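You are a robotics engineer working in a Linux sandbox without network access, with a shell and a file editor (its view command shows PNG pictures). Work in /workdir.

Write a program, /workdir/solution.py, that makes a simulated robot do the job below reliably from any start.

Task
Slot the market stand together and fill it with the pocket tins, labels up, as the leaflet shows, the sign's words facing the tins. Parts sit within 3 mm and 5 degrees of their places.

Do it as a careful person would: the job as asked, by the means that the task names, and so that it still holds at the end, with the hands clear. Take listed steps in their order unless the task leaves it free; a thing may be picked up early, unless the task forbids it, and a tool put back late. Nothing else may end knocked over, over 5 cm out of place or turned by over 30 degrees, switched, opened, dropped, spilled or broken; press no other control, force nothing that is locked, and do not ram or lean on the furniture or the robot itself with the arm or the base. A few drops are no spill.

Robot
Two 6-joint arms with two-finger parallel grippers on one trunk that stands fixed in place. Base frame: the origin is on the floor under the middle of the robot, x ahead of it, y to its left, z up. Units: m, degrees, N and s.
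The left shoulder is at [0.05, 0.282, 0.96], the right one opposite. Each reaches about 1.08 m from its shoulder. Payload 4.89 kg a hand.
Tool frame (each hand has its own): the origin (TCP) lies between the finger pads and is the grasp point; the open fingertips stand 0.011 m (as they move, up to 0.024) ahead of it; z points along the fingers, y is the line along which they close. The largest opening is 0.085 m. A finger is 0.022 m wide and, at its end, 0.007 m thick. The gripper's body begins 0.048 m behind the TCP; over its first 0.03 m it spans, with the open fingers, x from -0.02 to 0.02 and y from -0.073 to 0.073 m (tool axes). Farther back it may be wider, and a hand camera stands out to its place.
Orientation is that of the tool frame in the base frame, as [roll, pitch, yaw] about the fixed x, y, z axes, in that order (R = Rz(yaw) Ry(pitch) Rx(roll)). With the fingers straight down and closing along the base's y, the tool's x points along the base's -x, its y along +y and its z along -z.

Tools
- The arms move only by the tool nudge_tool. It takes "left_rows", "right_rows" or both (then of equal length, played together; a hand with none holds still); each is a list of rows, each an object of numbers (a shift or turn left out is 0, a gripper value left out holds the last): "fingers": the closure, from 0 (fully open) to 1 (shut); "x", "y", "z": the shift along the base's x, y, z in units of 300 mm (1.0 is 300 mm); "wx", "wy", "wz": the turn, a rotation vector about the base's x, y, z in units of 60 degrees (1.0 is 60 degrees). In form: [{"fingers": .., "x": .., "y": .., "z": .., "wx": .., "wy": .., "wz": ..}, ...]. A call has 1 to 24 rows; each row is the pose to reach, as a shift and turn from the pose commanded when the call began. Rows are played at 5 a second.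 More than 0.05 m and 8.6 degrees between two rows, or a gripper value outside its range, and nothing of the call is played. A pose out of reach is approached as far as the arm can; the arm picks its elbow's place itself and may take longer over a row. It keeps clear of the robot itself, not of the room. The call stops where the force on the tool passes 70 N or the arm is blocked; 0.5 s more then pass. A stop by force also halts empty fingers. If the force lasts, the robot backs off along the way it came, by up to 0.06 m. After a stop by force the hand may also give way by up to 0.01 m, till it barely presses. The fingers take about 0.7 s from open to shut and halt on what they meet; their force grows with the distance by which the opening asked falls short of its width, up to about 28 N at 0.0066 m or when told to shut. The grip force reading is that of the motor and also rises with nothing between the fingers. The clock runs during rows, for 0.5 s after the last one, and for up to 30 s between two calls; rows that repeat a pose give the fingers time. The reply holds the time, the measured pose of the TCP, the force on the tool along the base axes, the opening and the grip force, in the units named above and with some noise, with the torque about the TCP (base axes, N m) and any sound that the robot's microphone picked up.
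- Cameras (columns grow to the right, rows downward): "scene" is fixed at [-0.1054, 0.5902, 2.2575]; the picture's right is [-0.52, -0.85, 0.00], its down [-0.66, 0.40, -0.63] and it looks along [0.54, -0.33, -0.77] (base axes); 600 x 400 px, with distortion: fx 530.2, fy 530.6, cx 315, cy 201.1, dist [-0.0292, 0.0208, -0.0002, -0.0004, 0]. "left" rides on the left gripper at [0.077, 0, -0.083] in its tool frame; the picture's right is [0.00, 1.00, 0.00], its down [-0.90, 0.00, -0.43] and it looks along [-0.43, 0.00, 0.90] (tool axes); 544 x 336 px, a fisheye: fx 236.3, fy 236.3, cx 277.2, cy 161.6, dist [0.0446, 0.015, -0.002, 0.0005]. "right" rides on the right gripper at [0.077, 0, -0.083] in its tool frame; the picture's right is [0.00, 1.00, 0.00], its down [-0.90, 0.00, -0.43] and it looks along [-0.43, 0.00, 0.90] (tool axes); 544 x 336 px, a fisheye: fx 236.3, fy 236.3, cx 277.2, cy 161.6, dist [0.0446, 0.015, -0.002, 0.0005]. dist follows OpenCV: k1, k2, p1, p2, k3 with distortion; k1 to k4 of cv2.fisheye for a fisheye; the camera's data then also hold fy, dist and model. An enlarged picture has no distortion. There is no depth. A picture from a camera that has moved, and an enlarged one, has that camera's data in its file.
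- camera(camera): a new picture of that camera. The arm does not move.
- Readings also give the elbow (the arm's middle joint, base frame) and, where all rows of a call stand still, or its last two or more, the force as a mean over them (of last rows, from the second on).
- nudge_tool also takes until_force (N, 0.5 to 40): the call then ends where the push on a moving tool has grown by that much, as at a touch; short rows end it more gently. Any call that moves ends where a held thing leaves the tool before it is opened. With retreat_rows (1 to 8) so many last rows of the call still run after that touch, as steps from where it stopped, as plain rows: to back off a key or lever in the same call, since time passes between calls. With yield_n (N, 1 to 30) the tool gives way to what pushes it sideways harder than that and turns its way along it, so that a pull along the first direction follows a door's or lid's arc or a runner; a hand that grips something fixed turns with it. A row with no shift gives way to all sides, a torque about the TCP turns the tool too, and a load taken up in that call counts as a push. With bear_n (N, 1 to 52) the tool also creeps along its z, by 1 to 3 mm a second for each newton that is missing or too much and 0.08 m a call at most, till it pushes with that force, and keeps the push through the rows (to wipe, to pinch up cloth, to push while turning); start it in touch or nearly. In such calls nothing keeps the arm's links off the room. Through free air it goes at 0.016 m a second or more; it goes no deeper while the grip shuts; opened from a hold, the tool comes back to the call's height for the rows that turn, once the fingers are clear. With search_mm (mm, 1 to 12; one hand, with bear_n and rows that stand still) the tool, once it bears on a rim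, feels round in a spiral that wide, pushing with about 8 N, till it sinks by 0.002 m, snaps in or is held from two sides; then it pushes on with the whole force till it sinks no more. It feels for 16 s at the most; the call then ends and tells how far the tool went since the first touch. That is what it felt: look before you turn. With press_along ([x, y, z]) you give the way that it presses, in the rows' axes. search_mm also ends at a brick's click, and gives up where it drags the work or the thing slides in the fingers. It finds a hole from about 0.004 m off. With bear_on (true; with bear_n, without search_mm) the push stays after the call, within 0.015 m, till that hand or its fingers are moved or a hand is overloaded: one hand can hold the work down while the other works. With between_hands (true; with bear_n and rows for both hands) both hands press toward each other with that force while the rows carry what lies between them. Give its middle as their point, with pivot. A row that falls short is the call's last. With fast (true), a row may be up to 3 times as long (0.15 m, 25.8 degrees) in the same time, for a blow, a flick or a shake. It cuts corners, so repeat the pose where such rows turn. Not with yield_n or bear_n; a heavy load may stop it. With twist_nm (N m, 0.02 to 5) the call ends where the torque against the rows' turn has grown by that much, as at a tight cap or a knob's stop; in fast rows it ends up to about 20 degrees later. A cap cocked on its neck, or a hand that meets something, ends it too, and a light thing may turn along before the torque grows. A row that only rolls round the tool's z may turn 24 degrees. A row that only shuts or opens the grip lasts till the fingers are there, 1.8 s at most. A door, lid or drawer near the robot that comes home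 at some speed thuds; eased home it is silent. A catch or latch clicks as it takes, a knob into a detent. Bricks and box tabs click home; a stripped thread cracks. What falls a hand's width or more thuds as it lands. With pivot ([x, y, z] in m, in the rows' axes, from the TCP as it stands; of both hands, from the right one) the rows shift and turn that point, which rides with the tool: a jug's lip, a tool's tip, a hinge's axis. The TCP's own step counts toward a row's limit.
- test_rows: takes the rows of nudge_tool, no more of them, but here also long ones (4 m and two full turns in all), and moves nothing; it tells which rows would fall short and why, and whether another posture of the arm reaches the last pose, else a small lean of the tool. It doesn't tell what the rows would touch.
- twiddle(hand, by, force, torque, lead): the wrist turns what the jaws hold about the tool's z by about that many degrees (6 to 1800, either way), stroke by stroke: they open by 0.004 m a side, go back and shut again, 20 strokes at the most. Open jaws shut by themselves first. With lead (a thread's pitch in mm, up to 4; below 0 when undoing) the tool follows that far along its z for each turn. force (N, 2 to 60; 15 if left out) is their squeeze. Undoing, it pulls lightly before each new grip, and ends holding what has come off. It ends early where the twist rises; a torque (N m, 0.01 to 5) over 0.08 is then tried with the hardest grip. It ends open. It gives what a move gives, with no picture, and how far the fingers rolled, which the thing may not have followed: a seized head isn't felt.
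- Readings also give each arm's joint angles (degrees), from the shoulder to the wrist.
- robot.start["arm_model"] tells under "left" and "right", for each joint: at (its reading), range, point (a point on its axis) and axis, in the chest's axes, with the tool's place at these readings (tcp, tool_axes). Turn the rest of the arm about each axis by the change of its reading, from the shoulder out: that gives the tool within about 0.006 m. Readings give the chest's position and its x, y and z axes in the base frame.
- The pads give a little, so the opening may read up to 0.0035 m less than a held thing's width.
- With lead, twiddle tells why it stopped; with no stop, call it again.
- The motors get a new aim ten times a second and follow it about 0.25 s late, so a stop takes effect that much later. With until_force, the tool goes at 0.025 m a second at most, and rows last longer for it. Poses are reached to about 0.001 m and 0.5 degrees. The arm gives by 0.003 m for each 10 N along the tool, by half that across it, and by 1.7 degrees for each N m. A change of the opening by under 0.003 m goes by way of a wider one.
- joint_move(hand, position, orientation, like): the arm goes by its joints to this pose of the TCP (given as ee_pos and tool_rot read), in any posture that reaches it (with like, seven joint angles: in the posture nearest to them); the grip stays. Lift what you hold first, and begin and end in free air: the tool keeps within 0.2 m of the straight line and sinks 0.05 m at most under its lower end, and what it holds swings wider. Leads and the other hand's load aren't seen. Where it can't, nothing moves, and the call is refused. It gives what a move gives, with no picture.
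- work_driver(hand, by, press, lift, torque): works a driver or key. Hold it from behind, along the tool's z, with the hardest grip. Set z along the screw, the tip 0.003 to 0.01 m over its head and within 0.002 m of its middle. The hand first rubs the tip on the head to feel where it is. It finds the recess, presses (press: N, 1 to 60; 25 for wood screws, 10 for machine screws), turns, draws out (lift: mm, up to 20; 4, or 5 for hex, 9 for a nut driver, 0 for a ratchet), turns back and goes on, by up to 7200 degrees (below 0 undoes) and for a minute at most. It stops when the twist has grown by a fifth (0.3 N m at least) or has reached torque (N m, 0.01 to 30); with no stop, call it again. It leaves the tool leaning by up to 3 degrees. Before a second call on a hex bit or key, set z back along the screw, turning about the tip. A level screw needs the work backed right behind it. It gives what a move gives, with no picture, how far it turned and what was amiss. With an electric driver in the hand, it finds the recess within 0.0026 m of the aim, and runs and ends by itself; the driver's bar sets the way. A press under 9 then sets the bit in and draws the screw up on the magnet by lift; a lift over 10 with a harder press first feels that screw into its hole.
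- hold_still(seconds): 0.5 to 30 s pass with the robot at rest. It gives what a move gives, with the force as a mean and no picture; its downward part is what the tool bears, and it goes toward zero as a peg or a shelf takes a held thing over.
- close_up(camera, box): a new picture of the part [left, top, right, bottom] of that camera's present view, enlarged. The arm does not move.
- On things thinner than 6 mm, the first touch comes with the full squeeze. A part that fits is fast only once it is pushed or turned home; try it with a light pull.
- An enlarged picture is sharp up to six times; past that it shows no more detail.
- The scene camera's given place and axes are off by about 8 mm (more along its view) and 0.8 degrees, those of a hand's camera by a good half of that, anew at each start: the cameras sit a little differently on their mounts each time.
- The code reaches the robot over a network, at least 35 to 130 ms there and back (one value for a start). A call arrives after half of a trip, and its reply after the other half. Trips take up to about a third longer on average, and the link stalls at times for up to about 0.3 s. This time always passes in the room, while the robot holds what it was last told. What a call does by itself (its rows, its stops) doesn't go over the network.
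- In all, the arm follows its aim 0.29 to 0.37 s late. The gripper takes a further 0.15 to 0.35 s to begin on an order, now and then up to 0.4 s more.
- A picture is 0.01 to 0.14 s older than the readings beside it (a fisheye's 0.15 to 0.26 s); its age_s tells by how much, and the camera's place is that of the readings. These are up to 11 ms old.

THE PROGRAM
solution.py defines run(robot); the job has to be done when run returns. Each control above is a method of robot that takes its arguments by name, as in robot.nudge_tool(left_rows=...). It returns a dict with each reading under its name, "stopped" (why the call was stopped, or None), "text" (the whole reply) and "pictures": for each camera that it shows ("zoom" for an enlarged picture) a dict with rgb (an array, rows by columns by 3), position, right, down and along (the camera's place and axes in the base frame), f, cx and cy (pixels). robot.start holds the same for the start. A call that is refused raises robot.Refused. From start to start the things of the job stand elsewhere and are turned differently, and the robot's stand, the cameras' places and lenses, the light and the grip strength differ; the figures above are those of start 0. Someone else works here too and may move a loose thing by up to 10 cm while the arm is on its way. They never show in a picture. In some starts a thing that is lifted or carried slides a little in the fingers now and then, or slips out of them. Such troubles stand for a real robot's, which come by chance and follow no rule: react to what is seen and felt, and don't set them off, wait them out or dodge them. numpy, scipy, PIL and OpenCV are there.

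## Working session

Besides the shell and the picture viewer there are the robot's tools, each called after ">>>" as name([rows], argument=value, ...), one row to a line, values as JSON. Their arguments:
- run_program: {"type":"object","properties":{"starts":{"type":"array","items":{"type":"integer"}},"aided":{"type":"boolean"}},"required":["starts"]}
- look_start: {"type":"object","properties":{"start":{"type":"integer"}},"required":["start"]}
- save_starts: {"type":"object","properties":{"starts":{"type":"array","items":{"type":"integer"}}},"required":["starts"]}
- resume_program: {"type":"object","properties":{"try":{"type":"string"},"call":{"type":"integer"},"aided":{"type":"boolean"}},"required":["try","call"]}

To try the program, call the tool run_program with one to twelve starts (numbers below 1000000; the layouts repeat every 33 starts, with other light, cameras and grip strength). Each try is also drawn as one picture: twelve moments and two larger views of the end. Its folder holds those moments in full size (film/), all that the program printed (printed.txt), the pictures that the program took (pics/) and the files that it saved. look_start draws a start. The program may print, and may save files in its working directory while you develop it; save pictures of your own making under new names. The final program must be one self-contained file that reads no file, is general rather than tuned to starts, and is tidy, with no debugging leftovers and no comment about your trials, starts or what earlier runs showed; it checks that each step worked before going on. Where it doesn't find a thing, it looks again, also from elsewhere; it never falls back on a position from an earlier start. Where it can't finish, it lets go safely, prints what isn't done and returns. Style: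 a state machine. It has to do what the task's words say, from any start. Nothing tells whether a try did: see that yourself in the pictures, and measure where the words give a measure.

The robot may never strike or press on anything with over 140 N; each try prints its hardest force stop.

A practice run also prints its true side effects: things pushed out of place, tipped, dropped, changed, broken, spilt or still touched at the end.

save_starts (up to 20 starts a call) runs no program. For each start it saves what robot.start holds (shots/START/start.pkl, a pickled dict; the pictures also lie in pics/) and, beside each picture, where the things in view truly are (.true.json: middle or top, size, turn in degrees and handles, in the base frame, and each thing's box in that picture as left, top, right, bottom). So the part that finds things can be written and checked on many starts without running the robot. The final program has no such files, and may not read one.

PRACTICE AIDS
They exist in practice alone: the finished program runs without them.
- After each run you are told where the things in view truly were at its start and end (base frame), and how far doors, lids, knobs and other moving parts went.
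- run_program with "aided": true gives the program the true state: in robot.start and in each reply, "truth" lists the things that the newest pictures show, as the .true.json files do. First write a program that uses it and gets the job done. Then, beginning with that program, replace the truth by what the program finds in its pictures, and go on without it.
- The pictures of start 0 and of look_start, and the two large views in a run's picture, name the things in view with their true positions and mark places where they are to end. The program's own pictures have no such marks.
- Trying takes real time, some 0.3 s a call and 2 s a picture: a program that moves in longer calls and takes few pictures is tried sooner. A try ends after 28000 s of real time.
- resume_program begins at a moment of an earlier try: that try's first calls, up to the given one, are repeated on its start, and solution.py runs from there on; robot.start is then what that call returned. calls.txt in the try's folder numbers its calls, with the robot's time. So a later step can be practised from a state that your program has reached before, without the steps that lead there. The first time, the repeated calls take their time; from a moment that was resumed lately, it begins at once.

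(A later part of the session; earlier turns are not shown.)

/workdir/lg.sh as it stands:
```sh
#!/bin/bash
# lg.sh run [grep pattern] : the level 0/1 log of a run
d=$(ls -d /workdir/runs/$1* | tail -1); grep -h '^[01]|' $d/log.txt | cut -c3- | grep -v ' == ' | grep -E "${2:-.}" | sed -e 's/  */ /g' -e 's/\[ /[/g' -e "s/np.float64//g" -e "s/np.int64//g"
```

>>> run_program(starts=[364,500,501,502,503,504,505,506,507,508,509,510])

```text
start 364: the program ran to its end; ended at 675 s after 325 calls; force stops 0; side effects: none; picture: runs/037_start364/film.png
truly, at the start (base frame, m): stand plinth middle [0.838, 0.002, 0.751], turned -90.0 degrees; stepped side middle [0.837, -0.368, 0.825], turned -90.0 degrees; stepped side middle [0.837, -0.42, 0.825], turned -90.0 degrees; tin shelf middle [0.815, 0.405, 0.762], turned 5.0 degrees; calendula pocket tin middle [1.01, -0.337, 0.749], turned 90.0 degrees; calendula pocket tin middle [0.753, -0.31, 0.758], turned -53.0 degrees; calendula pocket tin middle [0.913, -0.19, 0.758], turned -16.0 degrees; tin shelf middle [0.822, 0.327, 0.762], turned 5.0 degrees; comfrey pocket tin middle [0.683, -0.383, 0.754], turned 65.0 degrees; comfrey pocket tin middle [0.665, -0.313, 0.749], turned 136.0 degrees; comfrey pocket tin middle [0.685, -0.195, 0.755], turned 91.0 degrees; tin shelf middle [0.829, 0.249, 0.762], turned 5.0 degrees; lavender pocket tin middle [0.833, -0.19, 0.758], turned 110.0 degrees; lavender pocket tin middle [0.753, -0.25, 0.758], turned 147.0 degrees; lavender pocket tin middle [0.913, -0.31, 0.758], turned -176.0 degrees; green sign middle [0.835, 0.18, 0.78], turned 5.0 degrees
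truly, at the end (base frame, m): stand plinth middle [0.838, 0.002, 0.751], turned -90.0 degrees; stepped side middle [0.844, 0.1, 0.824], turned -90.0 degrees; stepped side middle [0.845, -0.096, 0.824], turned -90.0 degrees; tin shelf middle [0.774, 0.003, 0.787], turned -90.0 degrees; calendula pocket tin middle [0.773, -0.058, 0.797], turned 114.0 degrees; calendula pocket tin middle [0.774, 0.063, 0.797], turned -68.0 degrees; calendula pocket tin middle [0.774, 0.002, 0.797], turned -46.0 degrees; tin shelf middle [0.832, 0.003, 0.817], turned -90.0 degrees; comfrey pocket tin middle [0.833, 0.002, 0.827], turned 93.0 degrees; comfrey pocket tin middle [0.831, 0.062, 0.827], turned 151.0 degrees; comfrey pocket tin middle [0.833, -0.058, 0.827], turned 91.0 degrees; tin shelf middle [0.889, 0.002, 0.847], turned -90.0 degrees; lavender pocket tin middle [0.89, 0.002, 0.857], turned 125.0 degrees; lavender pocket tin middle [0.888, 0.061, 0.857], turned 162.0 degrees; lavender pocket tin middle [0.89, -0.058, 0.857], turned 169.0 degrees; green sign middle [0.931, 0.001, 0.899], turned -90.0 degrees
The stand is assembled and filled.
325 675s cpu 90 s

start 500: the program ran to its end; ended at 623 s after 305 calls; force stops 0; side effects: none; picture: runs/037_start500/film.png
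truly, at the start (base frame, m): stand plinth middle [0.662, 0.523, 0.751], turned -45.0 degrees; stepped side middle [0.923, 0.261, 0.825], turned -45.0 degrees; stepped side middle [0.96, 0.224, 0.825], turned -45.0 degrees; tin shelf middle [0.369, 0.785, 0.762], turned 44.0 degrees; calendula pocket tin middle [0.837, 0.342, 0.758], turned -45.0 degrees; calendula pocket tin middle [0.822, 0.243, 0.758], turned -8.0 degrees; calendula pocket tin middle [0.601, 0.335, 0.749], turned 86.0 degrees; tin shelf middle [0.423, 0.729, 0.762], turned 44.0 degrees; comfrey pocket tin middle [0.704, 0.216, 0.749], turned 100.0 degrees; comfrey pocket tin middle [0.795, 0.167, 0.754], turned 131.0 degrees; comfrey pocket tin middle [0.682, 0.294, 0.756], turned 161.0 degrees; tin shelf middle [0.478, 0.673, 0.762], turned 44.0 degrees; lavender pocket tin middle [0.794, 0.384, 0.758], turned 155.0 degrees; lavender pocket tin middle [0.78, 0.285, 0.758], turned -168.0 degrees; lavender pocket tin middle [0.936, 0.356, 0.758], turned -131.0 degrees; green sign middle [0.527, 0.623, 0.78], turned 44.0 degrees
truly, at the end (base frame, m): stand plinth middle [0.662, 0.523, 0.751], turned -45.0 degrees; stepped side middle [0.598, 0.598, 0.824], turned -45.0 degrees; stepped side middle [0.736, 0.459, 0.824], turned -45.0 degrees; tin shelf middle [0.617, 0.479, 0.787], turned -45.0 degrees; calendula pocket tin middle [0.618, 0.48, 0.797], turned -30.0 degrees; calendula pocket tin middle [0.66, 0.436, 0.797], turned 22.0 degrees; calendula pocket tin middle [0.575, 0.522, 0.797], turned 115.0 degrees; tin shelf middle [0.658, 0.52, 0.817], turned -45.0 degrees; comfrey pocket tin middle [0.616, 0.563, 0.827], turned 130.0 degrees; comfrey pocket tin middle [0.701, 0.478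, 0.827], turned 160.0 degrees; comfrey pocket tin middle [0.658, 0.521, 0.827], turned -169.0 degrees; tin shelf middle [0.699, 0.561, 0.847], turned -45.0 degrees; lavender pocket tin middle [0.699, 0.56, 0.857], turned -160.0 degrees; lavender pocket tin middle [0.656, 0.603, 0.857], turned -108.0 degrees; lavender pocket tin middle [0.741, 0.518, 0.857], turned -116.0 degrees; green sign middle [0.729, 0.589, 0.899], turned -45.0 degrees
The stand is assembled and filled.
305 623s cpu 89 s

start 501: the program ran to its end; ended at 684 s after 318 calls; force stops 0; side effects: none; picture: runs/037_start501/film.png
truly, at the start (base frame, m): stand plinth middle [0.838, 0.002, 0.751], turned -90.0 degrees; stepped side middle [0.823, -0.365, 0.825], turned -92.0 degrees; stepped side middle [0.822, -0.417, 0.825], turned -92.0 degrees; tin shelf middle [0.823, 0.411, 0.762], turned -2.0 degrees; calendula pocket tin middle [0.823, -0.247, 0.758], turned -92.0 degrees; calendula pocket tin middle [0.727, -0.243, 0.758], turned 69.0 degrees; calendula pocket tin middle [0.904, -0.189, 0.758], turned -18.0 degrees; tin shelf middle [0.82, 0.333, 0.762], turned -2.0 degrees; comfrey pocket tin middle [0.67, -0.311, 0.754], turned -126.0 degrees; comfrey pocket tin middle [0.821, -0.307, 0.758], turned 45.0 degrees; comfrey pocket tin middle [0.903, -0.249, 0.758], turned 82.0 degrees; tin shelf middle [0.817, 0.255, 0.762], turned -2.0 degrees; lavender pocket tin middle [0.77, -0.179, 0.758], turned -86.0 degrees; lavender pocket tin middle [0.673, -0.173, 0.754], turned -19.0 degrees; lavender pocket tin middle [0.901, -0.309, 0.758], turned -178.0 degrees; green sign middle [0.815, 0.185, 0.78], turned -2.0 degrees
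truly, at the end (base frame, m): stand plinth middle [0.838, 0.002, 0.751], turned -90.0 degrees; stepped side middle [0.845, 0.1, 0.824], turned -90.0 degrees; stepped side middle [0.845, -0.096, 0.824], turned -90.0 degrees; tin shelf middle [0.774, 0.002, 0.787], turned -90.0 degrees; calendula pocket tin middle [0.773, 0.003, 0.797], turned -106.0 degrees; calendula pocket tin middle [0.773, 0.062, 0.797], turned 84.0 degrees; calendula pocket tin middle [0.774, -0.058, 0.797], turned -32.0 degrees; tin shelf middle [0.832, 0.002, 0.817], turned -90.0 degrees; comfrey pocket tin middle [0.831, 0.062, 0.827], turned -114.0 degrees; comfrey pocket tin middle [0.831, 0.002, 0.827], turned 60.0 degrees; comfrey pocket tin middle [0.833, -0.058, 0.827], turned 67.0 degrees; tin shelf middle [0.89, 0.002, 0.847], turned -90.0 degrees; lavender pocket tin middle [0.889, 0.002, 0.857], turned -71.0 degrees; lavender pocket tin middle [0.89, 0.062, 0.857], turned -19.0 degrees; lavender pocket tin middle [0.889, -0.058, 0.857], turned 168.0 degrees; green sign middle [0.932, 0.001, 0.899], turned -90.0 degrees
The stand is assembled and filled.
318 684s cpu 102 s

start 502: the program ran to its end; ended at 824 s after 368 calls; force stops 0; side effects: none; picture: runs/037_start502/film.png
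truly, at the start (base frame, m): stand plinth middle [0.838, -0.048, 0.751], turned -90.0 degrees; stepped side middle [0.837, -0.418, 0.825], turned -90.0 degrees; stepped side middle [0.837, -0.47, 0.825], turned -90.0 degrees; tin shelf middle [0.833, 0.356, 0.762], turned 0.0 degrees; calendula pocket tin middle [0.752, -0.34, 0.758], turned -131.0 degrees; calendula pocket tin middle [0.639, -0.344, 0.749], turned -80.0 degrees; calendula pocket tin middle [0.664, -0.18, 0.749], turned 60.0 degrees; tin shelf middle [0.833, 0.278, 0.762], turned 0.0 degrees; comfrey pocket tin middle [0.793, -0.22, 0.758], turned 118.0 degrees; comfrey pocket tin middle [0.833, -0.36, 0.758], turned 47.0 degrees; comfrey pocket tin middle [0.913, -0.3, 0.758], turned 84.0 degrees; tin shelf middle [0.833, 0.2, 0.762], turned 0.0 degrees; lavender pocket tin middle [0.654, -0.258, 0.749], turned 147.0 degrees; lavender pocket tin middle [0.692, -0.437, 0.757], turned 61.0 degrees; lavender pocket tin middle [1.01, -0.405, 0.749], turned 5.0 degrees; green sign middle [0.833, 0.13, 0.78], turned 0.0 degrees
truly, at the end (base frame, m): stand plinth middle [0.838, -0.048, 0.751], turned -90.0 degrees; stepped side middle [0.845, 0.05, 0.824], turned -90.0 degrees; stepped side middle [0.845, -0.146, 0.824], turned -90.0 degrees; tin shelf middle [0.774, -0.048, 0.787], turned -90.0 degrees; calendula pocket tin middle [0.773, 0.012, 0.797], turned -101.0 degrees; calendula pocket tin middle [0.773, -0.109, 0.797], turned -65.0 degrees; calendula pocket tin middle [0.773, -0.049, 0.797], turned 75.0 degrees; tin shelf middle [0.832, -0.048, 0.817], turned -90.0 degrees; comfrey pocket tin middle [0.832, 0.013, 0.827], turned 133.0 degrees; comfrey pocket tin middle [0.832, -0.049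, 0.827], turned 77.0 degrees; comfrey pocket tin middle [0.833, -0.108, 0.827], turned 84.0 degrees; tin shelf middle [0.89, -0.048, 0.847], turned -90.0 degrees; lavender pocket tin middle [0.89, 0.013, 0.857], turned 163.0 degrees; lavender pocket tin middle [0.89, -0.049, 0.857], turned 90.0 degrees; lavender pocket tin middle [0.891, -0.109, 0.857], turned 20.0 degrees; green sign middle [0.932, -0.049, 0.899], turned -90.0 degrees
The stand is assembled and filled.
368 824s cpu 135 s

start 503: the program ran to its end; ended at 668 s after 300 calls; force stops 0; side effects: none; picture: runs/037_start503/film.png
truly, at the start (base frame, m): stand plinth middle [0.888, -0.048, 0.751], turned -90.0 degrees; stepped side middle [0.887, -0.418, 0.825], turned -90.0 degrees; stepped side middle [0.887, -0.47, 0.825], turned -90.0 degrees; tin shelf middle [0.878, 0.361, 0.762], turned -4.0 degrees; calendula pocket tin middle [0.883, -0.3, 0.758], turned -90.0 degrees; calendula pocket tin middle [0.69, -0.331, 0.749], turned -94.0 degrees; calendula pocket tin middle [0.706, -0.168, 0.749], turned 157.0 degrees; tin shelf middle [0.872, 0.283, 0.762], turned -4.0 degrees; comfrey pocket tin middle [0.806, -0.2, 0.756], turned 83.0 degrees; comfrey pocket tin middle [0.883, -0.36, 0.758], turned 47.0 degrees; comfrey pocket tin middle [0.694, 0.007, 0.749], turned -100.0 degrees; tin shelf middle [0.867, 0.206, 0.762], turned -4.0 degrees; lavender pocket tin middle [0.869, -0.238, 0.758], turned -83.0 degrees; lavender pocket tin middle [0.736, -0.259, 0.755], turned -120.0 degrees; lavender pocket tin middle [0.803, -0.341, 0.758], turned -55.0 degrees; green sign middle [0.861, 0.136, 0.78], turned -4.0 degrees
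truly, at the end (base frame, m): stand plinth middle [0.888, -0.048, 0.751], turned -90.0 degrees; stepped side middle [0.896, 0.05, 0.824], turned -90.0 degrees; stepped side middle [0.894, -0.146, 0.824], turned -90.0 degrees; tin shelf middle [0.825, -0.048, 0.787], turned -90.0 degrees; calendula pocket tin middle [0.824, -0.108, 0.797], turned -75.0 degrees; calendula pocket tin middle [0.824, -0.048, 0.797], turned -80.0 degrees; calendula pocket tin middle [0.824, 0.013, 0.797], turned 172.0 degrees; tin shelf middle [0.882, -0.048, 0.817], turned -90.0 degrees; comfrey pocket tin middle [0.881, -0.108, 0.827], turned 24.0 degrees; comfrey pocket tin middle [0.882, -0.048, 0.827], turned 62.0 degrees; comfrey pocket tin middle [0.882, 0.012, 0.827], turned -101.0 degrees; tin shelf middle [0.94, -0.048, 0.847], turned 90.0 degrees; lavender pocket tin middle [0.939, -0.109, 0.857], turned -83.0 degrees; lavender pocket tin middle [0.94, 0.012, 0.857], turned -105.0 degrees; lavender pocket tin middle [0.94, -0.049, 0.857], turned -25.0 degrees; green sign middle [0.982, -0.047, 0.899], turned -90.0 degrees
The stand is assembled and filled.
300 668s cpu 108 s

start 504: the program ran to its end; ended at 702 s after 321 calls; force stops 0; side effects: none; picture: runs/037_start504/film.png
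truly, at the start (base frame, m): stand plinth middle [0.838, 0.002, 0.751], turned -90.0 degrees; stepped side middle [0.837, -0.368, 0.825], turned -90.0 degrees; stepped side middle [0.837, -0.42, 0.825], turned -90.0 degrees; tin shelf middle [0.804, 0.41, 0.762], turned 8.0 degrees; calendula pocket tin middle [0.65, -0.004, 0.749], turned -72.0 degrees; calendula pocket tin middle [0.689, -0.355, 0.756], turned 166.0 degrees; calendula pocket tin middle [0.913, -0.19, 0.758], turned -16.0 degrees; tin shelf middle [0.815, 0.333, 0.762], turned 8.0 degrees; comfrey pocket tin middle [0.651, -0.274, 0.749], turned -98.0 degrees; comfrey pocket tin middle [0.716, -0.16, 0.758], turned 105.0 degrees; comfrey pocket tin middle [0.913, -0.25, 0.758], turned 84.0 degrees; tin shelf middle [0.825, 0.256, 0.762], turned 8.0 degrees; lavender pocket tin middle [0.784, -0.173, 0.758], turned -108.0 degrees; lavender pocket tin middle [0.753, -0.25, 0.758], turned 147.0 degrees; lavender pocket tin middle [0.913, -0.31, 0.758], turned -176.0 degrees; green sign middle [0.835, 0.186, 0.78], turned 8.0 degrees
truly, at the end (base frame, m): stand plinth middle [0.838, 0.002, 0.751], turned -90.0 degrees; stepped side middle [0.846, 0.1, 0.824], turned -90.0 degrees; stepped side middle [0.845, -0.096, 0.824], turned -90.0 degrees; tin shelf middle [0.775, 0.002, 0.787], turned -90.0 degrees; calendula pocket tin middle [0.774, 0.062, 0.797], turned -73.0 degrees; calendula pocket tin middle [0.774, 0.002, 0.797], turned -159.0 degrees; calendula pocket tin middle [0.775, -0.057, 0.797], turned -31.0 degrees; tin shelf middle [0.832, 0.002, 0.817], turned -90.0 degrees; comfrey pocket tin middle [0.832, 0.063, 0.827], turned -99.0 degrees; comfrey pocket tin middle [0.833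, 0.003, 0.827], turned 120.0 degrees; comfrey pocket tin middle [0.832, -0.057, 0.827], turned 54.0 degrees; tin shelf middle [0.891, 0.002, 0.847], turned -90.0 degrees; lavender pocket tin middle [0.891, 0.002, 0.857], turned -93.0 degrees; lavender pocket tin middle [0.891, 0.063, 0.857], turned 162.0 degrees; lavender pocket tin middle [0.89, -0.058, 0.857], turned 144.0 degrees; green sign middle [0.933, 0.001, 0.899], turned -90.0 degrees
The stand is assembled and filled.
321 702s cpu 103 s

start 505: the program ran to its end; ended at 801 s after 347 calls; force stops 0; side effects: none; picture: runs/037_start505/film.png
truly, at the start (base frame, m): stand plinth middle [0.888, -0.048, 0.751], turned -90.0 degrees; stepped side middle [0.887, -0.418, 0.825], turned -90.0 degrees; stepped side middle [0.887, -0.47, 0.825], turned -90.0 degrees; tin shelf middle [0.867, 0.35, 0.762], turned 4.0 degrees; calendula pocket tin middle [0.883, -0.3, 0.758], turned -90.0 degrees; calendula pocket tin middle [0.718, 0.007, 0.749], turned 169.0 degrees; calendula pocket tin middle [0.731, -0.235, 0.754], turned 94.0 degrees; tin shelf middle [0.873, 0.272, 0.762], turned 4.0 degrees; comfrey pocket tin middle [0.724, -0.164, 0.749], turned 120.0 degrees; comfrey pocket tin middle [0.822, -0.341, 0.758], turned -96.0 degrees; comfrey pocket tin middle [0.963, -0.3, 0.758], turned 84.0 degrees; tin shelf middle [0.878, 0.194, 0.762], turned 4.0 degrees; lavender pocket tin middle [0.71, -0.3, 0.749], turned -111.0 degrees; lavender pocket tin middle [0.827, -0.213, 0.758], turned -23.0 degrees; lavender pocket tin middle [0.963, -0.36, 0.758], turned -176.0 degrees; green sign middle [0.884, 0.125, 0.78], turned 4.0 degrees
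truly, at the end (base frame, m): stand plinth middle [0.888, -0.048, 0.751], turned -90.0 degrees; stepped side middle [0.895, 0.05, 0.824], turned -90.0 degrees; stepped side middle [0.896, -0.146, 0.824], turned -90.0 degrees; tin shelf middle [0.825, -0.048, 0.787], turned -90.0 degrees; calendula pocket tin middle [0.825, -0.107, 0.797], turned -90.0 degrees; calendula pocket tin middle [0.825, -0.047, 0.797], turned 169.0 degrees; calendula pocket tin middle [0.825, 0.012, 0.797], turned 109.0 degrees; tin shelf middle [0.883, -0.047, 0.817], turned -90.0 degrees; comfrey pocket tin middle [0.883, 0.012, 0.827], turned 146.0 degrees; comfrey pocket tin middle [0.883, -0.047, 0.827], turned -66.0 degrees; comfrey pocket tin middle [0.883, -0.107, 0.827], turned 54.0 degrees; tin shelf middle [0.941, -0.048, 0.847], turned 90.0 degrees; lavender pocket tin middle [0.941, 0.011, 0.857], turned -96.0 degrees; lavender pocket tin middle [0.941, -0.048, 0.857], turned -9.0 degrees; lavender pocket tin middle [0.939, -0.109, 0.857], turned -160.0 degrees; green sign middle [0.983, -0.049, 0.899], turned -90.0 degrees
The stand is assembled and filled.
347 801s cpu 167 s

start 506: the program ran to its end; ended at 646 s after 307 calls; force stops 0; side effects: none; picture: runs/037_start506/film.png
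truly, at the start (base frame, m): stand plinth middle [0.838, -0.048, 0.751], turned -90.0 degrees; stepped side middle [0.837, -0.418, 0.825], turned -90.0 degrees; stepped side middle [0.837, -0.47, 0.825], turned -90.0 degrees; tin shelf middle [0.833, 0.34, 0.762], turned 1.0 degrees; calendula pocket tin middle [0.833, -0.3, 0.758], turned -90.0 degrees; calendula pocket tin middle [0.651, -0.406, 0.749], turned -121.0 degrees; calendula pocket tin middle [0.647, -0.144, 0.749], turned 22.0 degrees; tin shelf middle [0.834, 0.262, 0.762], turned 1.0 degrees; comfrey pocket tin middle [0.644, 0.012, 0.749], turned -140.0 degrees; comfrey pocket tin middle [0.648, -0.302, 0.749], turned -107.0 degrees; comfrey pocket tin middle [0.913, -0.3, 0.758], turned 84.0 degrees; tin shelf middle [0.834, 0.184, 0.762], turned 1.0 degrees; lavender pocket tin middle [0.833, -0.24, 0.758], turned 110.0 degrees; lavender pocket tin middle [0.651, -0.065, 0.749], turned -55.0 degrees; lavender pocket tin middle [0.743, -0.218, 0.758], turned 144.0 degrees; green sign middle [0.835, 0.114, 0.78], turned 1.0 degrees
truly, at the end (base frame, m): stand plinth middle [0.838, -0.048, 0.751], turned -90.0 degrees; stepped side middle [0.845, 0.05, 0.824], turned -90.0 degrees; stepped side middle [0.845, -0.146, 0.824], turned -90.0 degrees; tin shelf middle [0.774, -0.048, 0.787], turned -90.0 degrees; calendula pocket tin middle [0.774, -0.107, 0.797], turned -120.0 degrees; calendula pocket tin middle [0.775, 0.012, 0.797], turned -91.0 degrees; calendula pocket tin middle [0.773, -0.047, 0.797], turned 22.0 degrees; tin shelf middle [0.833, -0.048, 0.817], turned -90.0 degrees; comfrey pocket tin middle [0.833, -0.048, 0.827], turned -140.0 degrees; comfrey pocket tin middle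 [0.833, 0.013, 0.827], turned -91.0 degrees; comfrey pocket tin middle [0.832, -0.109, 0.827], turned 84.0 degrees; tin shelf middle [0.89, -0.048, 0.847], turned -90.0 degrees; lavender pocket tin middle [0.89, -0.108, 0.857], turned 95.0 degrees; lavender pocket tin middle [0.89, 0.012, 0.857], turned -52.0 degrees; lavender pocket tin middle [0.89, -0.048, 0.857], turned 128.0 degrees; green sign middle [0.933, -0.049, 0.899], turned -90.0 degrees
The stand is assembled and filled.
307 646s cpu 91 s

start 507: the program ran to its end; ended at 765 s after 350 calls; force stops 0; side effects: none; picture: runs/037_start507/film.png
truly, at the start (base frame, m): stand plinth middle [0.888, -0.048, 0.751], turned -90.0 degrees; stepped side middle [0.893, -0.41, 0.825], turned -93.0 degrees; stepped side middle [0.89, -0.462, 0.825], turned -93.0 degrees; tin shelf middle [0.869, 0.355, 0.762], turned -2.0 degrees; calendula pocket tin middle [0.894, -0.292, 0.758], turned -93.0 degrees; calendula pocket tin middle [0.798, -0.298, 0.758], turned -64.0 degrees; calendula pocket tin middle [0.977, -0.236, 0.758], turned -19.0 degrees; tin shelf middle [0.866, 0.277, 0.762], turned -2.0 degrees; comfrey pocket tin middle [0.718, 0.04, 0.749], turned 154.0 degrees; comfrey pocket tin middle [0.891, -0.352, 0.758], turned 44.0 degrees; comfrey pocket tin middle [0.974, -0.296, 0.758], turned 81.0 degrees; tin shelf middle [0.863, 0.199, 0.762], turned -2.0 degrees; lavender pocket tin middle [0.857, -0.216, 0.758], turned -158.0 degrees; lavender pocket tin middle [0.717, -0.152, 0.749], turned 125.0 degrees; lavender pocket tin middle [0.971, -0.356, 0.758], turned -179.0 degrees; green sign middle [0.86, 0.129, 0.78], turned -2.0 degrees
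truly, at the end (base frame, m): stand plinth middle [0.888, -0.048, 0.751], turned -90.0 degrees; stepped side middle [0.895, -0.146, 0.824], turned -90.0 degrees; stepped side middle [0.894, 0.05, 0.824], turned -90.0 degrees; tin shelf middle [0.823, -0.048, 0.787], turned -90.0 degrees; calendula pocket tin middle [0.823, -0.048, 0.797], turned -77.0 degrees; calendula pocket tin middle [0.822, 0.012, 0.797], turned -49.0 degrees; calendula pocket tin middle [0.824, -0.107, 0.797], turned -49.0 degrees; tin shelf middle [0.882, -0.048, 0.817], turned -90.0 degrees; comfrey pocket tin middle [0.882, 0.011, 0.827], turned 154.0 degrees; comfrey pocket tin middle [0.881, -0.048, 0.827], turned 59.0 degrees; comfrey pocket tin middle [0.883, -0.109, 0.827], turned 127.0 degrees; tin shelf middle [0.939, -0.047, 0.847], turned 90.0 degrees; lavender pocket tin middle [0.939, -0.046, 0.857], turned -158.0 degrees; lavender pocket tin middle [0.938, 0.013, 0.857], turned 140.0 degrees; lavender pocket tin middle [0.939, -0.108, 0.857], turned -163.0 degrees; green sign middle [0.982, -0.048, 0.899], turned -90.0 degrees
The stand is assembled and filled.
350 765s cpu 103 s

start 508: the program ran to its end; ended at 1832 s after 483 calls; force stops 0; side effects: none; picture: runs/037_start508/film.png
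truly, at the start (base frame, m): stand plinth middle [0.838, 0.002, 0.751], turned -90.0 degrees; stepped side middle [0.837, -0.368, 0.825], turned -90.0 degrees; stepped side middle [0.837, -0.42, 0.825], turned -90.0 degrees; tin shelf middle [0.804, 0.394, 0.762], turned 6.0 degrees; calendula pocket tin middle [0.772, -0.246, 0.758], turned 93.0 degrees; calendula pocket tin middle [0.714, -0.263, 0.758], turned -91.0 degrees; calendula pocket tin middle [0.913, -0.19, 0.758], turned -16.0 degrees; tin shelf middle [0.811, 0.317, 0.762], turned 6.0 degrees; comfrey pocket tin middle [0.727, -0.168, 0.758], turned -49.0 degrees; comfrey pocket tin middle [0.686, -0.368, 0.755], turned -169.0 degrees; comfrey pocket tin middle [0.652, -0.257, 0.749], turned 93.0 degrees; tin shelf middle [0.819, 0.239, 0.762], turned 6.0 degrees; lavender pocket tin middle [0.664, -0.034, 0.749], turned -27.0 degrees; lavender pocket tin middle [0.651, -0.141, 0.749], turned 60.0 degrees; lavender pocket tin middle [0.826, -0.167, 0.758], turned 160.0 degrees; green sign middle [0.826, 0.169, 0.78], turned 6.0 degrees
truly, at the end (base frame, m): stand plinth middle [0.83, 0.193, 0.751], turned -86.0 degrees; stepped side middle [0.83, 0.291, 0.824], turned -86.0 degrees; stepped side middle [0.851, -0.096, 0.825], turned -90.0 degrees; tin shelf middle [0.797, 0.548, 0.762], turned 5.0 degrees; calendula pocket tin middle [0.777, -0.023, 0.758], turned 97.0 degrees; calendula pocket tin middle [0.721, -0.042, 0.758], turned -90.0 degrees; calendula pocket tin middle [0.917, 0.047, 0.758], turned -10.0 degrees; tin shelf middle [0.799, -0.001, 0.79], turned -100.0 degrees; comfrey pocket tin middle [0.729, 0.045, 0.758], turned -41.0 degrees; comfrey pocket tin middle [0.677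, -0.328, 0.749], turned -120.0 degrees; comfrey pocket tin middle [0.652, -0.257, 0.749], turned 93.0 degrees; tin shelf middle [0.783, 0.001, 0.779], turned -91.0 degrees; lavender pocket tin middle [0.664, -0.034, 0.749], turned -27.0 degrees; lavender pocket tin middle [0.651, -0.141, 0.749], turned 60.0 degrees; lavender pocket tin middle [0.83, 0.052, 0.758], turned 160.0 degrees; green sign middle [0.813, 0.327, 0.78], turned 4.0 degrees
Not done: lowest shelf, middle shelf, top shelf, calendula tin 1, calendula tin 2, calendula tin 3, comfrey tin 1, comfrey tin 2, comfrey tin 3, lavender tin 1, lavender tin 2, lavender tin 3, sign
483 1832s cpu 986 s

start 509: the program ran to its end; ended at 725 s after 323 calls; force stops 0; side effects: none; picture: runs/037_start509/film.png
truly, at the start (base frame, m): stand plinth middle [0.629, -0.556, 0.751], turned -135.0 degrees; stepped side middle [0.364, -0.824, 0.825], turned -135.0 degrees; stepped side middle [0.327, -0.861, 0.825], turned -135.0 degrees; tin shelf middle [0.894, -0.271, 0.762], turned -44.0 degrees; calendula pocket tin middle [0.445, -0.738, 0.758], turned -135.0 degrees; calendula pocket tin middle [0.279, -0.691, 0.754], turned 10.0 degrees; calendula pocket tin middle [0.474, -0.688, 0.758], turned -55.0 degrees; tin shelf middle [0.841, -0.328, 0.762], turned -44.0 degrees; comfrey pocket tin middle [0.31, -0.61, 0.749], turned -151.0 degrees; comfrey pocket tin middle [0.384, -0.538, 0.749], turned 170.0 degrees; comfrey pocket tin middle [0.501, -0.794, 0.758], turned 39.0 degrees; tin shelf middle [0.787, -0.384, 0.762], turned -44.0 degrees; lavender pocket tin middle [0.445, -0.613, 0.758], turned 177.0 degrees; lavender pocket tin middle [0.379, -0.649, 0.758], turned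 131.0 degrees; lavender pocket tin middle [0.459, -0.837, 0.758], turned 139.0 degrees; green sign middle [0.738, -0.435, 0.78], turned -44.0 degrees
truly, at the end (base frame, m): stand plinth middle [0.629, -0.556, 0.751], turned -135.0 degrees; stepped side middle [0.704, -0.492, 0.824], turned -135.0 degrees; stepped side middle [0.565, -0.63, 0.824], turned -135.0 degrees; tin shelf middle [0.585, -0.511, 0.787], turned 45.0 degrees; calendula pocket tin middle [0.627, -0.468, 0.797], turned -75.0 degrees; calendula pocket tin middle [0.542, -0.554, 0.797], turned -157.0 degrees; calendula pocket tin middle [0.585, -0.511, 0.797], turned -40.0 degrees; tin shelf middle [0.626, -0.552, 0.817], turned 45.0 degrees; comfrey pocket tin middle [0.583, -0.595, 0.827], turned 32.0 degrees; comfrey pocket tin middle [0.626, -0.552, 0.827], turned -71.0 degrees; comfrey pocket tin middle [0.669, -0.51, 0.827], turned 24.0 degrees; tin shelf middle [0.667, -0.592, 0.847], turned 45.0 degrees; lavender pocket tin middle [0.667, -0.593, 0.857], turned -168.0 degrees; lavender pocket tin middle [0.624, -0.635, 0.857], turned 177.0 degrees; lavender pocket tin middle [0.71, -0.551, 0.857], turned 169.0 degrees; green sign middle [0.697, -0.622, 0.899], turned -135.0 degrees
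The stand is assembled and filled.
323 725s cpu 92 s

start 510: the program ran to its end; ended at 785 s after 376 calls; force stops 0; side effects: none; picture: runs/037_start510/film.png
truly, at the start (base frame, m): stand plinth middle [0.888, -0.048, 0.751], turned -90.0 degrees; stepped side middle [0.887, -0.418, 0.825], turned -90.0 degrees; stepped side middle [0.887, -0.47, 0.825], turned -90.0 degrees; tin shelf middle [0.867, 0.357, 0.762], turned 8.0 degrees; calendula pocket tin middle [0.79, -0.229, 0.758], turned -51.0 degrees; calendula pocket tin middle [0.719, -0.165, 0.749], turned 175.0 degrees; calendula pocket tin middle [0.87, -0.284, 0.758], turned -152.0 degrees; tin shelf middle [0.878, 0.28, 0.762], turned 8.0 degrees; comfrey pocket tin middle [0.712, -0.263, 0.749], turned -109.0 degrees; comfrey pocket tin middle [0.883, -0.36, 0.758], turned 47.0 degrees; comfrey pocket tin middle [0.72, -0.349, 0.749], turned 106.0 degrees; tin shelf middle [0.89, 0.203, 0.762], turned 8.0 degrees; lavender pocket tin middle [0.718, -0.05, 0.749], turned 132.0 degrees; lavender pocket tin middle [0.783, -0.31, 0.758], turned -93.0 degrees; lavender pocket tin middle [0.963, -0.36, 0.758], turned -176.0 degrees; green sign middle [0.9, 0.134, 0.78], turned 8.0 degrees
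truly, at the end (base frame, m): stand plinth middle [0.888, -0.048, 0.751], turned -90.0 degrees; stepped side middle [0.895, 0.05, 0.824], turned -90.0 degrees; stepped side middle [0.895, -0.146, 0.824], turned -90.0 degrees; tin shelf middle [0.825, -0.048, 0.787], turned -90.0 degrees; calendula pocket tin middle [0.825, -0.048, 0.797], turned -36.0 degrees; calendula pocket tin middle [0.824, 0.012, 0.797], turned -170.0 degrees; calendula pocket tin middle [0.825, -0.107, 0.797], turned -152.0 degrees; tin shelf middle [0.883, -0.048, 0.817], turned -90.0 degrees; comfrey pocket tin middle [0.884, 0.011, 0.827], turned -90.0 degrees; comfrey pocket tin middle [0.883, -0.107, 0.827], turned 50.0 degrees; comfrey pocket tin middle [0.884, -0.049, 0.827], turned 120.0 degrees; tin shelf middle [0.94, -0.049, 0.847], turned 90.0 degrees; lavender pocket tin middle [0.942, -0.048, 0.857], turned 130.0 degrees; lavender pocket tin middle [0.941, 0.011, 0.857], turned -78.0 degrees; lavender pocket tin middle [0.939, -0.11, 0.857], turned -161.0 degrees; green sign middle [0.982, -0.049, 0.899], turned -90.0 degrees
The stand is assembled and filled.
376 785s cpu 121 s
```

```bash
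cd /workdir && ./lg.sh 037_start508 | cut -c1-170 | head -130
```

```text
3 13s right plinth ('[3.2 0.6 5.2] [-0.1 -0.2 -0.1]', (0.98), (312))
5 20s right plinth ('[-5.5 2.9 -0.4] [-0.3 0. -0.1]', (0.98), (309))
7 23s right plinth ('[-0.9 0.2 -0.1] [-0.2 -0.2 0. ]', (0.99), (313))
9 27s right plinth ('[4.6 2.1 -0. ] [0.2 -0.2 -0. ]', (0.98), (307))
11 31s right plinth ('[-1.7 -0.4 -1.4] [-0.1 -0.1 -0.1]', (0.95), (305))
11 31s right calibration [2.1 3. 3.6] [0.2 0.5 -0.3] residual 0.21
11 31s right desk [837.9 1.7 762.5] [0. 0. 0.3]
14 40s left plinth ('[3.2 1.5 9.5] [-0.3 0.4 -0.5]', (1.0), (305))
16 44s left plinth ('[1.3 3.1 9.6] [-0.4 0.1 -0.4]', (0.98), (309))
18 48s left plinth ('[-2.4 2.5 9.6] [-0.5 -0.3 -0.5]', (0.87), (273))
20 52s left plinth ('[-2.7 5.2 8.5] [-0.4 0.1 -0.6]', (0.95), (305))
20 52s left calibration [-4.9 -2.9 9.8] [0.1 0.3 0.4] residual 0.18
20 52s left desk [838. 1.7 761.7] [0. 0. -0.4]
22 56s leaflet ('[188.1 -105.9 -20.6] [-0.2 29.2 1.8]', '0.86', (159))
24 59s found sign [-14.5 167.3 -13.4] [-0. 0. 5.5] 0.81 143
24 59s found shelf [-28.9 314.9 -4.7] [-0. 0. 5.6] 0.98 213
24 59s found shelf [-36.5 392.5 -4.8] [0. -0. 5.6] 0.85 212
24 59s found shelf [-21.3 237.3 -4.6] [-0.1 0. 5.5] 0.84 208
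26 64s found tin calendula [82.9 -201.1 -21. ] [-5.4 -3.5 0.2] 1.00 57
26 64s found tin lavender [-187.6 -139.1 -14.7] [-2.3 -0.3 0. ] 1.00 56
26 64s found tin lavender [-175.6 -32.9 -12.3] [-1.7 -0.6 0. ] 1.00 49
26 64s found tin lavender [-6.1 -177.2 -21.7] [-0.2 -0.8 0. ] 0.92 35
26 64s found tin comfrey [-109.1 -178.1 -21.9] [-0.6 1.5 -0. ] 1.00 32
29 71s found tin calendula [-125.6 -265.7 -12.3] [-0.2 -0.6 0. ] 1.00 48
29 71s found tin comfrey [-187.2 -260. -21.3] [-0.7 0. -0. ] 1.00 48
29 71s found tin comfrey [-152.5 -371.4 -21.9] [0.4 -7.3 -0. ] 0.91 48
29 71s found tin calendula [-66.5 -248.4 -9. ] [-0.2 -5.9 0. ] 0.98 47
31 74s found side [-3.1 -422.2 -12.7] [-0.1 -0. -0.1] 0.80 268
31 74s found side [-3.2 -369.7 -12.3] [0.3 -0. 0.1] 0.75 252
31 74s left side cost 7.9 ('right', '[-3.2 -369.7 -12.3] [0.3 -0. 0.1]', '[25. 0. 58.] [-180. 25. -180.]')
33 77s inspect ('[-3.1 -369.8 -12.7] [0.2 -0.1 0. ]', (0.77), (277))
35 80s approach [-3.2 -370.4 -12.5] [0.2 -0.1 0.2] [60. 82.] 460 [25. 0. 58.] [-180. 25. -180.]
37 86s grasp None [-0.8 0.2 -0. ] [0.2 0.1 0.1] [-0.1 0. 0.5]
38 88s closed 8.9 33.5 [0.5 -0.3 -0.1]
39 90s lifted 8.6 [0.2 -0.1 -1.6]
39 90s carry left side 0.5 [0. 0. 0.] [0. 0. 0.]
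42 96s stand ('[-0.2 -1.2 0.1] [-0. 0. -0.]', '0.97', (63))
45 103s register ('[0.5 1. -0.6] [0. -0. 0.1]', '0.90', (210))
45 103s register ('[0. 0. 0.] [0. -0. 0.]', '0.90', (210))
45 103s in hand [-1.2 -0.3 0.1] [0.3 0.3 0.2] [89. 76.] 354 pad right -0.3
47 121s peck [0.7 0.4 0.7] [0.1 -0.1 0.1] [-1.3 -0.7 3.9]
52 128s verify [0.4 0.4 1.4] [0. 0.2 0.1] [81. 73.] 460
52 128s right side cost 1.8 ('right', '[-3.1 -422.2 -12.7] [-0.1 -0. -0.1]', '[25. 0. 58.] [180. 15. 180.]')
54 132s inspect ('[-3.4 -422.1 -13. ] [-0. -0. -0.1]', (0.83), (325))
56 136s approach [-2.8 -422.8 -14.5] [0.1 0. 0.1] [77. 82.] 535 [25. 0. 58.] [-180. 15. -180.]
59 143s grasp None [-1.2 0. -0.1] [0.1 0.5 -0.1] [0.2 -0. 0.4]
60 145s closed 9.4 33.7 [-0.2 -0.1 0.3]
61 147s lifted 9.4 [-1.2 -0.2 -0.1]
61 147s carry right side 0.2 [0. 0. 0.] [0. 0. 0.]
62 150s HALTED stopped in row 13 (right hand): the held thing left the tool; the commanded pose is now the measured one
65 154s found fallen side [14.7 -198.2 6. ] [-90. 0.4 -8. ] 0.83 253
65 154s right side cost -64.1 ('left', '[14.7 -198.2 6. ] [-90. 0.4 -8. ]', '[-18.9 -14. 38.5] [90. 0. 155.]')
68 183s inspect ('[16.7 -197.3 6.7] [-90.5 -0.2 -8.1]', (0.8), (317))
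70 190s approach [16.7 -197.5 6.2] [-90.4 -0.5 -8.1] [79. 85.] 537 [-18.9 -14. 38.5] [90. 0. 155.]
73 196s grasp None [0.9 0.3 -1.5] [-0.1 -0.4 -0.1] [-0.1 0.4 -0.4]
76 201s closed 76.89999999999999 33.7 [-1.1 -0.3 2.9]
77 203s lifted 76.89999999999999 [-0.8 0.2 -0.9]
78 203s swivel [-0.4 -0.3 0.2] [-0.2 0.4 0.2] 0.82 159
79 211s offer ('[-115.5 -3.5 199.6] [130. -0.2 30.3]', '[25. 0. 64.] [180. 10. 180.]')
80 211s swivel [-0.4 1.5 -0.1] [-0.1 0.3 3.9] 0.87 155
81 215s offer ('[-115.5 -3.6 199.7] [130. -0.2 30.3]', '[25. 0. 64.] [180. 10. 180.]')
82 215s swivel [0. 0. -0.] [0. 0. 0.1] 0.85 152
85 223s take over [-0. -0.7 -0.7] [0.8 -0.2 -0.1] 0.90 248
87 229s grasp None [-0.2 0.3 0.1] [0.3 -0.1 -0.3] [0.6 -0.6 -0.5]
88 231s closed 9.299999999999999 33.7 [0.4 -0.3 -0.9]
92 241s carry right side 0.2 [0. 0. 0.] [0. 0. 0.]
94 246s stand ('[-1.2 -1.7 0.7] [-0. -0. 0.1]', '0.42', (37))
96 249s right plinth ('[-18.8 -32.1 3.4] [-0.2 0. 4.3]', (0.28), (77))
98 252s right plinth ('[-20.2 -23.2 3. ] [-0.2 -0.1 4.3]', (0.3), (65))
100 256s right plinth ('[114.3 -36.2 -6.2] [-0.1 0.1 -21.3]', (0.14), (29))
103 263s register ('[-0.5 -1.2 -2. ] [-0. -0. 0.]', '0.08', (18))
103 263s in hand [0.1 -0.6 -0.8] [-0. 0. 0.3] [91.] 104 pad right -0.9
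106 278s peck [-0.3 0.7 0.9] [-0.2 -0.2 0.1] [-1. -1.2 3.8]
111 285s verify [-0.3 1.2 3.8] [0.3 -0.9 0.3] [80. 64.] 420
111 285s lowest shelf cost 7.0 ('left', '[-36.5 392.5 -4.8] [0. -0. 5.6]', '[0. 0. 16.5] [-180. 0. -180.]')
114 292s inspect ('[-32. 392.6 -5.4] [-0.2 -0.4 4.5]', (0.95), (253))
116 295s approach [-32.6 393.3 -4.3] [0.3 0.1 4.3] [90. 96.] 448 [-0. 0. 16.5] [180. 0. 180.]
119 302s grasp None [0.2 0.4 -0.1] [0.1 -0. -0.1] [0.5 0.3 -1. ]
120 304s closed 52.0 33.6 [-0.2 -0.2 0.3]
121 306s lifted 52.0 [0.3 -0.2 -0.9]
121 306s carry lowest shelf 0.6 [0. 0. 0.] [0. 0. 0.]
124 314s stand ('[4.3 -1.5 -0.7] [-0. -0. -0.]', '0.33', (46))
126 317s left plinth ('[119.1 -101.9 -9. ] [0.4 -0. 35.2]', (0.08), (14))
128 320s left plinth ('[30.2 -77.6 5.4] [0. 0. 24.6]', (0.12), (19))
130 324s left plinth ('[122. 69.5 6.1] [0. 0.1 -45.3]', (0.16), (25))
130 324s support [0.1 0. 0. ] [-0. 0. 0.] [16.] 9
130 324s support [0.8 -0.1 0. ] [0. -0. 0.] [74.] 14
130 324s in hand [-0.4 0.4 -0.9] [-0. -0.2 -0.1] [96.] 140 pad left 0.4
135 343s peck [0.5 0.8 -0.6] [-0.5 -0.1 -0.2] [0.5 1.1 2.2]
140 350s verify [0.3 0.5 -8.6] [0.4 -5.9 -0.2] [93. 90.] 403
142 353s verify [0.3 0. -8.2] [0.1 -5.7 -0.1] [89. 90.] 412
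144 358s verify [0.3 0.4 -8.4] [0.3 -5.8 -0.1] [90. 93.] 431
144 358s lowest shelf cost 10.9 ('left', '[-28.9 314.9 -4.7] [-0. 0. 5.6]', '[-15. 0. 17.4] [180. 5. 180.]')
146 361s inspect ('[-25.7 316.8 -4.3] [0. -0.2 6.6]', (0.25), (65))
148 365s found shelf [-37.9 466.8 -4.6] [0. -0. 4.1] 0.94 235
148 365s lowest shelf cost -93.2 ('left', '[-37.9 466.8 -4.6] [0. -0. 4.1]', '[-15. 0. 17.4] [180. 5. 180.]')
150 372s inspect ('[-39.2 467.1 -4.9] [0.1 0. 4.1]', (0.98), (260))
152 375s approach [-39. 467.4 -5.2] [0.2 -0.1 4.1] [98. 98.] 473 [-15. 0. 17.4] [180. 5. 180.]
154 380s grasp None [0.2 -0. -0.2] [0. 0.1 -0.2] [0.3 -0.2 -0.4]
155 382s closed 51.8 33.6 [0.8 0.4 0.5]
156 384s lifted 51.8 [0.2 0.7 -1.3]
156 384s carry lowest shelf 1.0 [0. 0. 0.] [0. 0. 0.]
159 393s stand ('[3.1 -0.7 -0.1] [-0. 0. 0.]', '0.32', (42))
161 396s left plinth ('[127.6 -107.7 2.3] [0. 0.1 36.6]', (0.14), (24))
163 399s left plinth ('[32.4 -48.4 1.7] [-0. -0. 23.4]', (0.1), (14))
165 404s left plinth ('[-77.2 -7. 0.8] [-0. 0.2 13.1]', (0.14), (29))
165 404s support [-0.1 -0.5 -0. ] [0.1 -0. 0. ] [23.] 11
165 404s support [0.2 -0.4 0. ] [0.1 -0. 0. ] [67.] 16
165 404s in hand [0.2 0. -0. ] [-0. 0. 0.2] [91.] 154 pad left 0.4
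171 423s peck [0.1 0.2 4. ] [-0.6 0. -0.2] [0.2 0.2 1.5]
172 425s peck [0.4 0.1 3.5] [-0.8 -0.5 -0.2] [0.1 0.4 0. ]
175 428s stand ('[0.6 -0.6 0.5] [0. 0. 0.1]', '0.32', (38))
175 428s support [0.1 -0.5 0. ] [0.1 -0. 0. ] [21.] 8
175 428s support [0.8 -0.6 0. ] [0.1 -0. 0. ] [72.] 18
175 428s in hand [0.3 -0.1 0.8] [-0. -4.1 -0.4] [93.] 147 pad left 0.4
178 434s peck [0.3 -0.5 4.8] [-1.1 -0.4 -0.1] [0.3 0.1 1.8]
179 436s peck [0.1 -0.7 4.5] [-1.1 -0.5 -0.1] [0.3 -0.6 1.6]
182 439s stand ('[0.3 -1.6 1.5] [-0. 0. 0.1]', '0.20', (24))
182 439s support [-0. -1.2 0. ] [0.2 -0. 0. ] [23.] 11
182 439s support [0.2 0. 0. ] [-0. -0. -0.] [] 1
182 439s in hand [0.2 -0. 1.1] [-0. -3.3 -0.1] [93.] 142 pad left 0.3
186 447s peck [0.3 1. 4.6] [-0.6 -0.1 0.1] [-0.5 -0.1 -1.9]
187 449s peck [0.2 1.8 4. ] [-0.5 -0.3 -0.1] [-0.6 -0.7 0.8]
189 452s HALTED stopped in row 4 (left hand): the held thing left the tool; the commanded pose is now the measured one
226 665s found shelf [-44.5 546.3 -4.7] [-0.1 0. 5.4] 1.00 245
226 665s lowest shelf cost 15.8 ('left', '[-21.3 237.3 -4.6] [-0.1 0. 5.5]', '[-15. 0. 17.4] [-180. 5. -180.]')
228 672s inspect ('[-18.9 239.2 -3.3] [-0.1 -0.7 4.2]', (0.19), (50))
264 836s lowest shelf cost 17.7 ('left', '[-63.6 -0.3 11.6] [0.3 -5.8 -90.1]', '[0. 0. 16.5] [180. 0. 180.]')
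266 851s inspect ('[-62.1 -1.5 10.9] [0.1 -5.8 -89.1]', (0.21), (50))
302 1008s lowest shelf cost inf False
```

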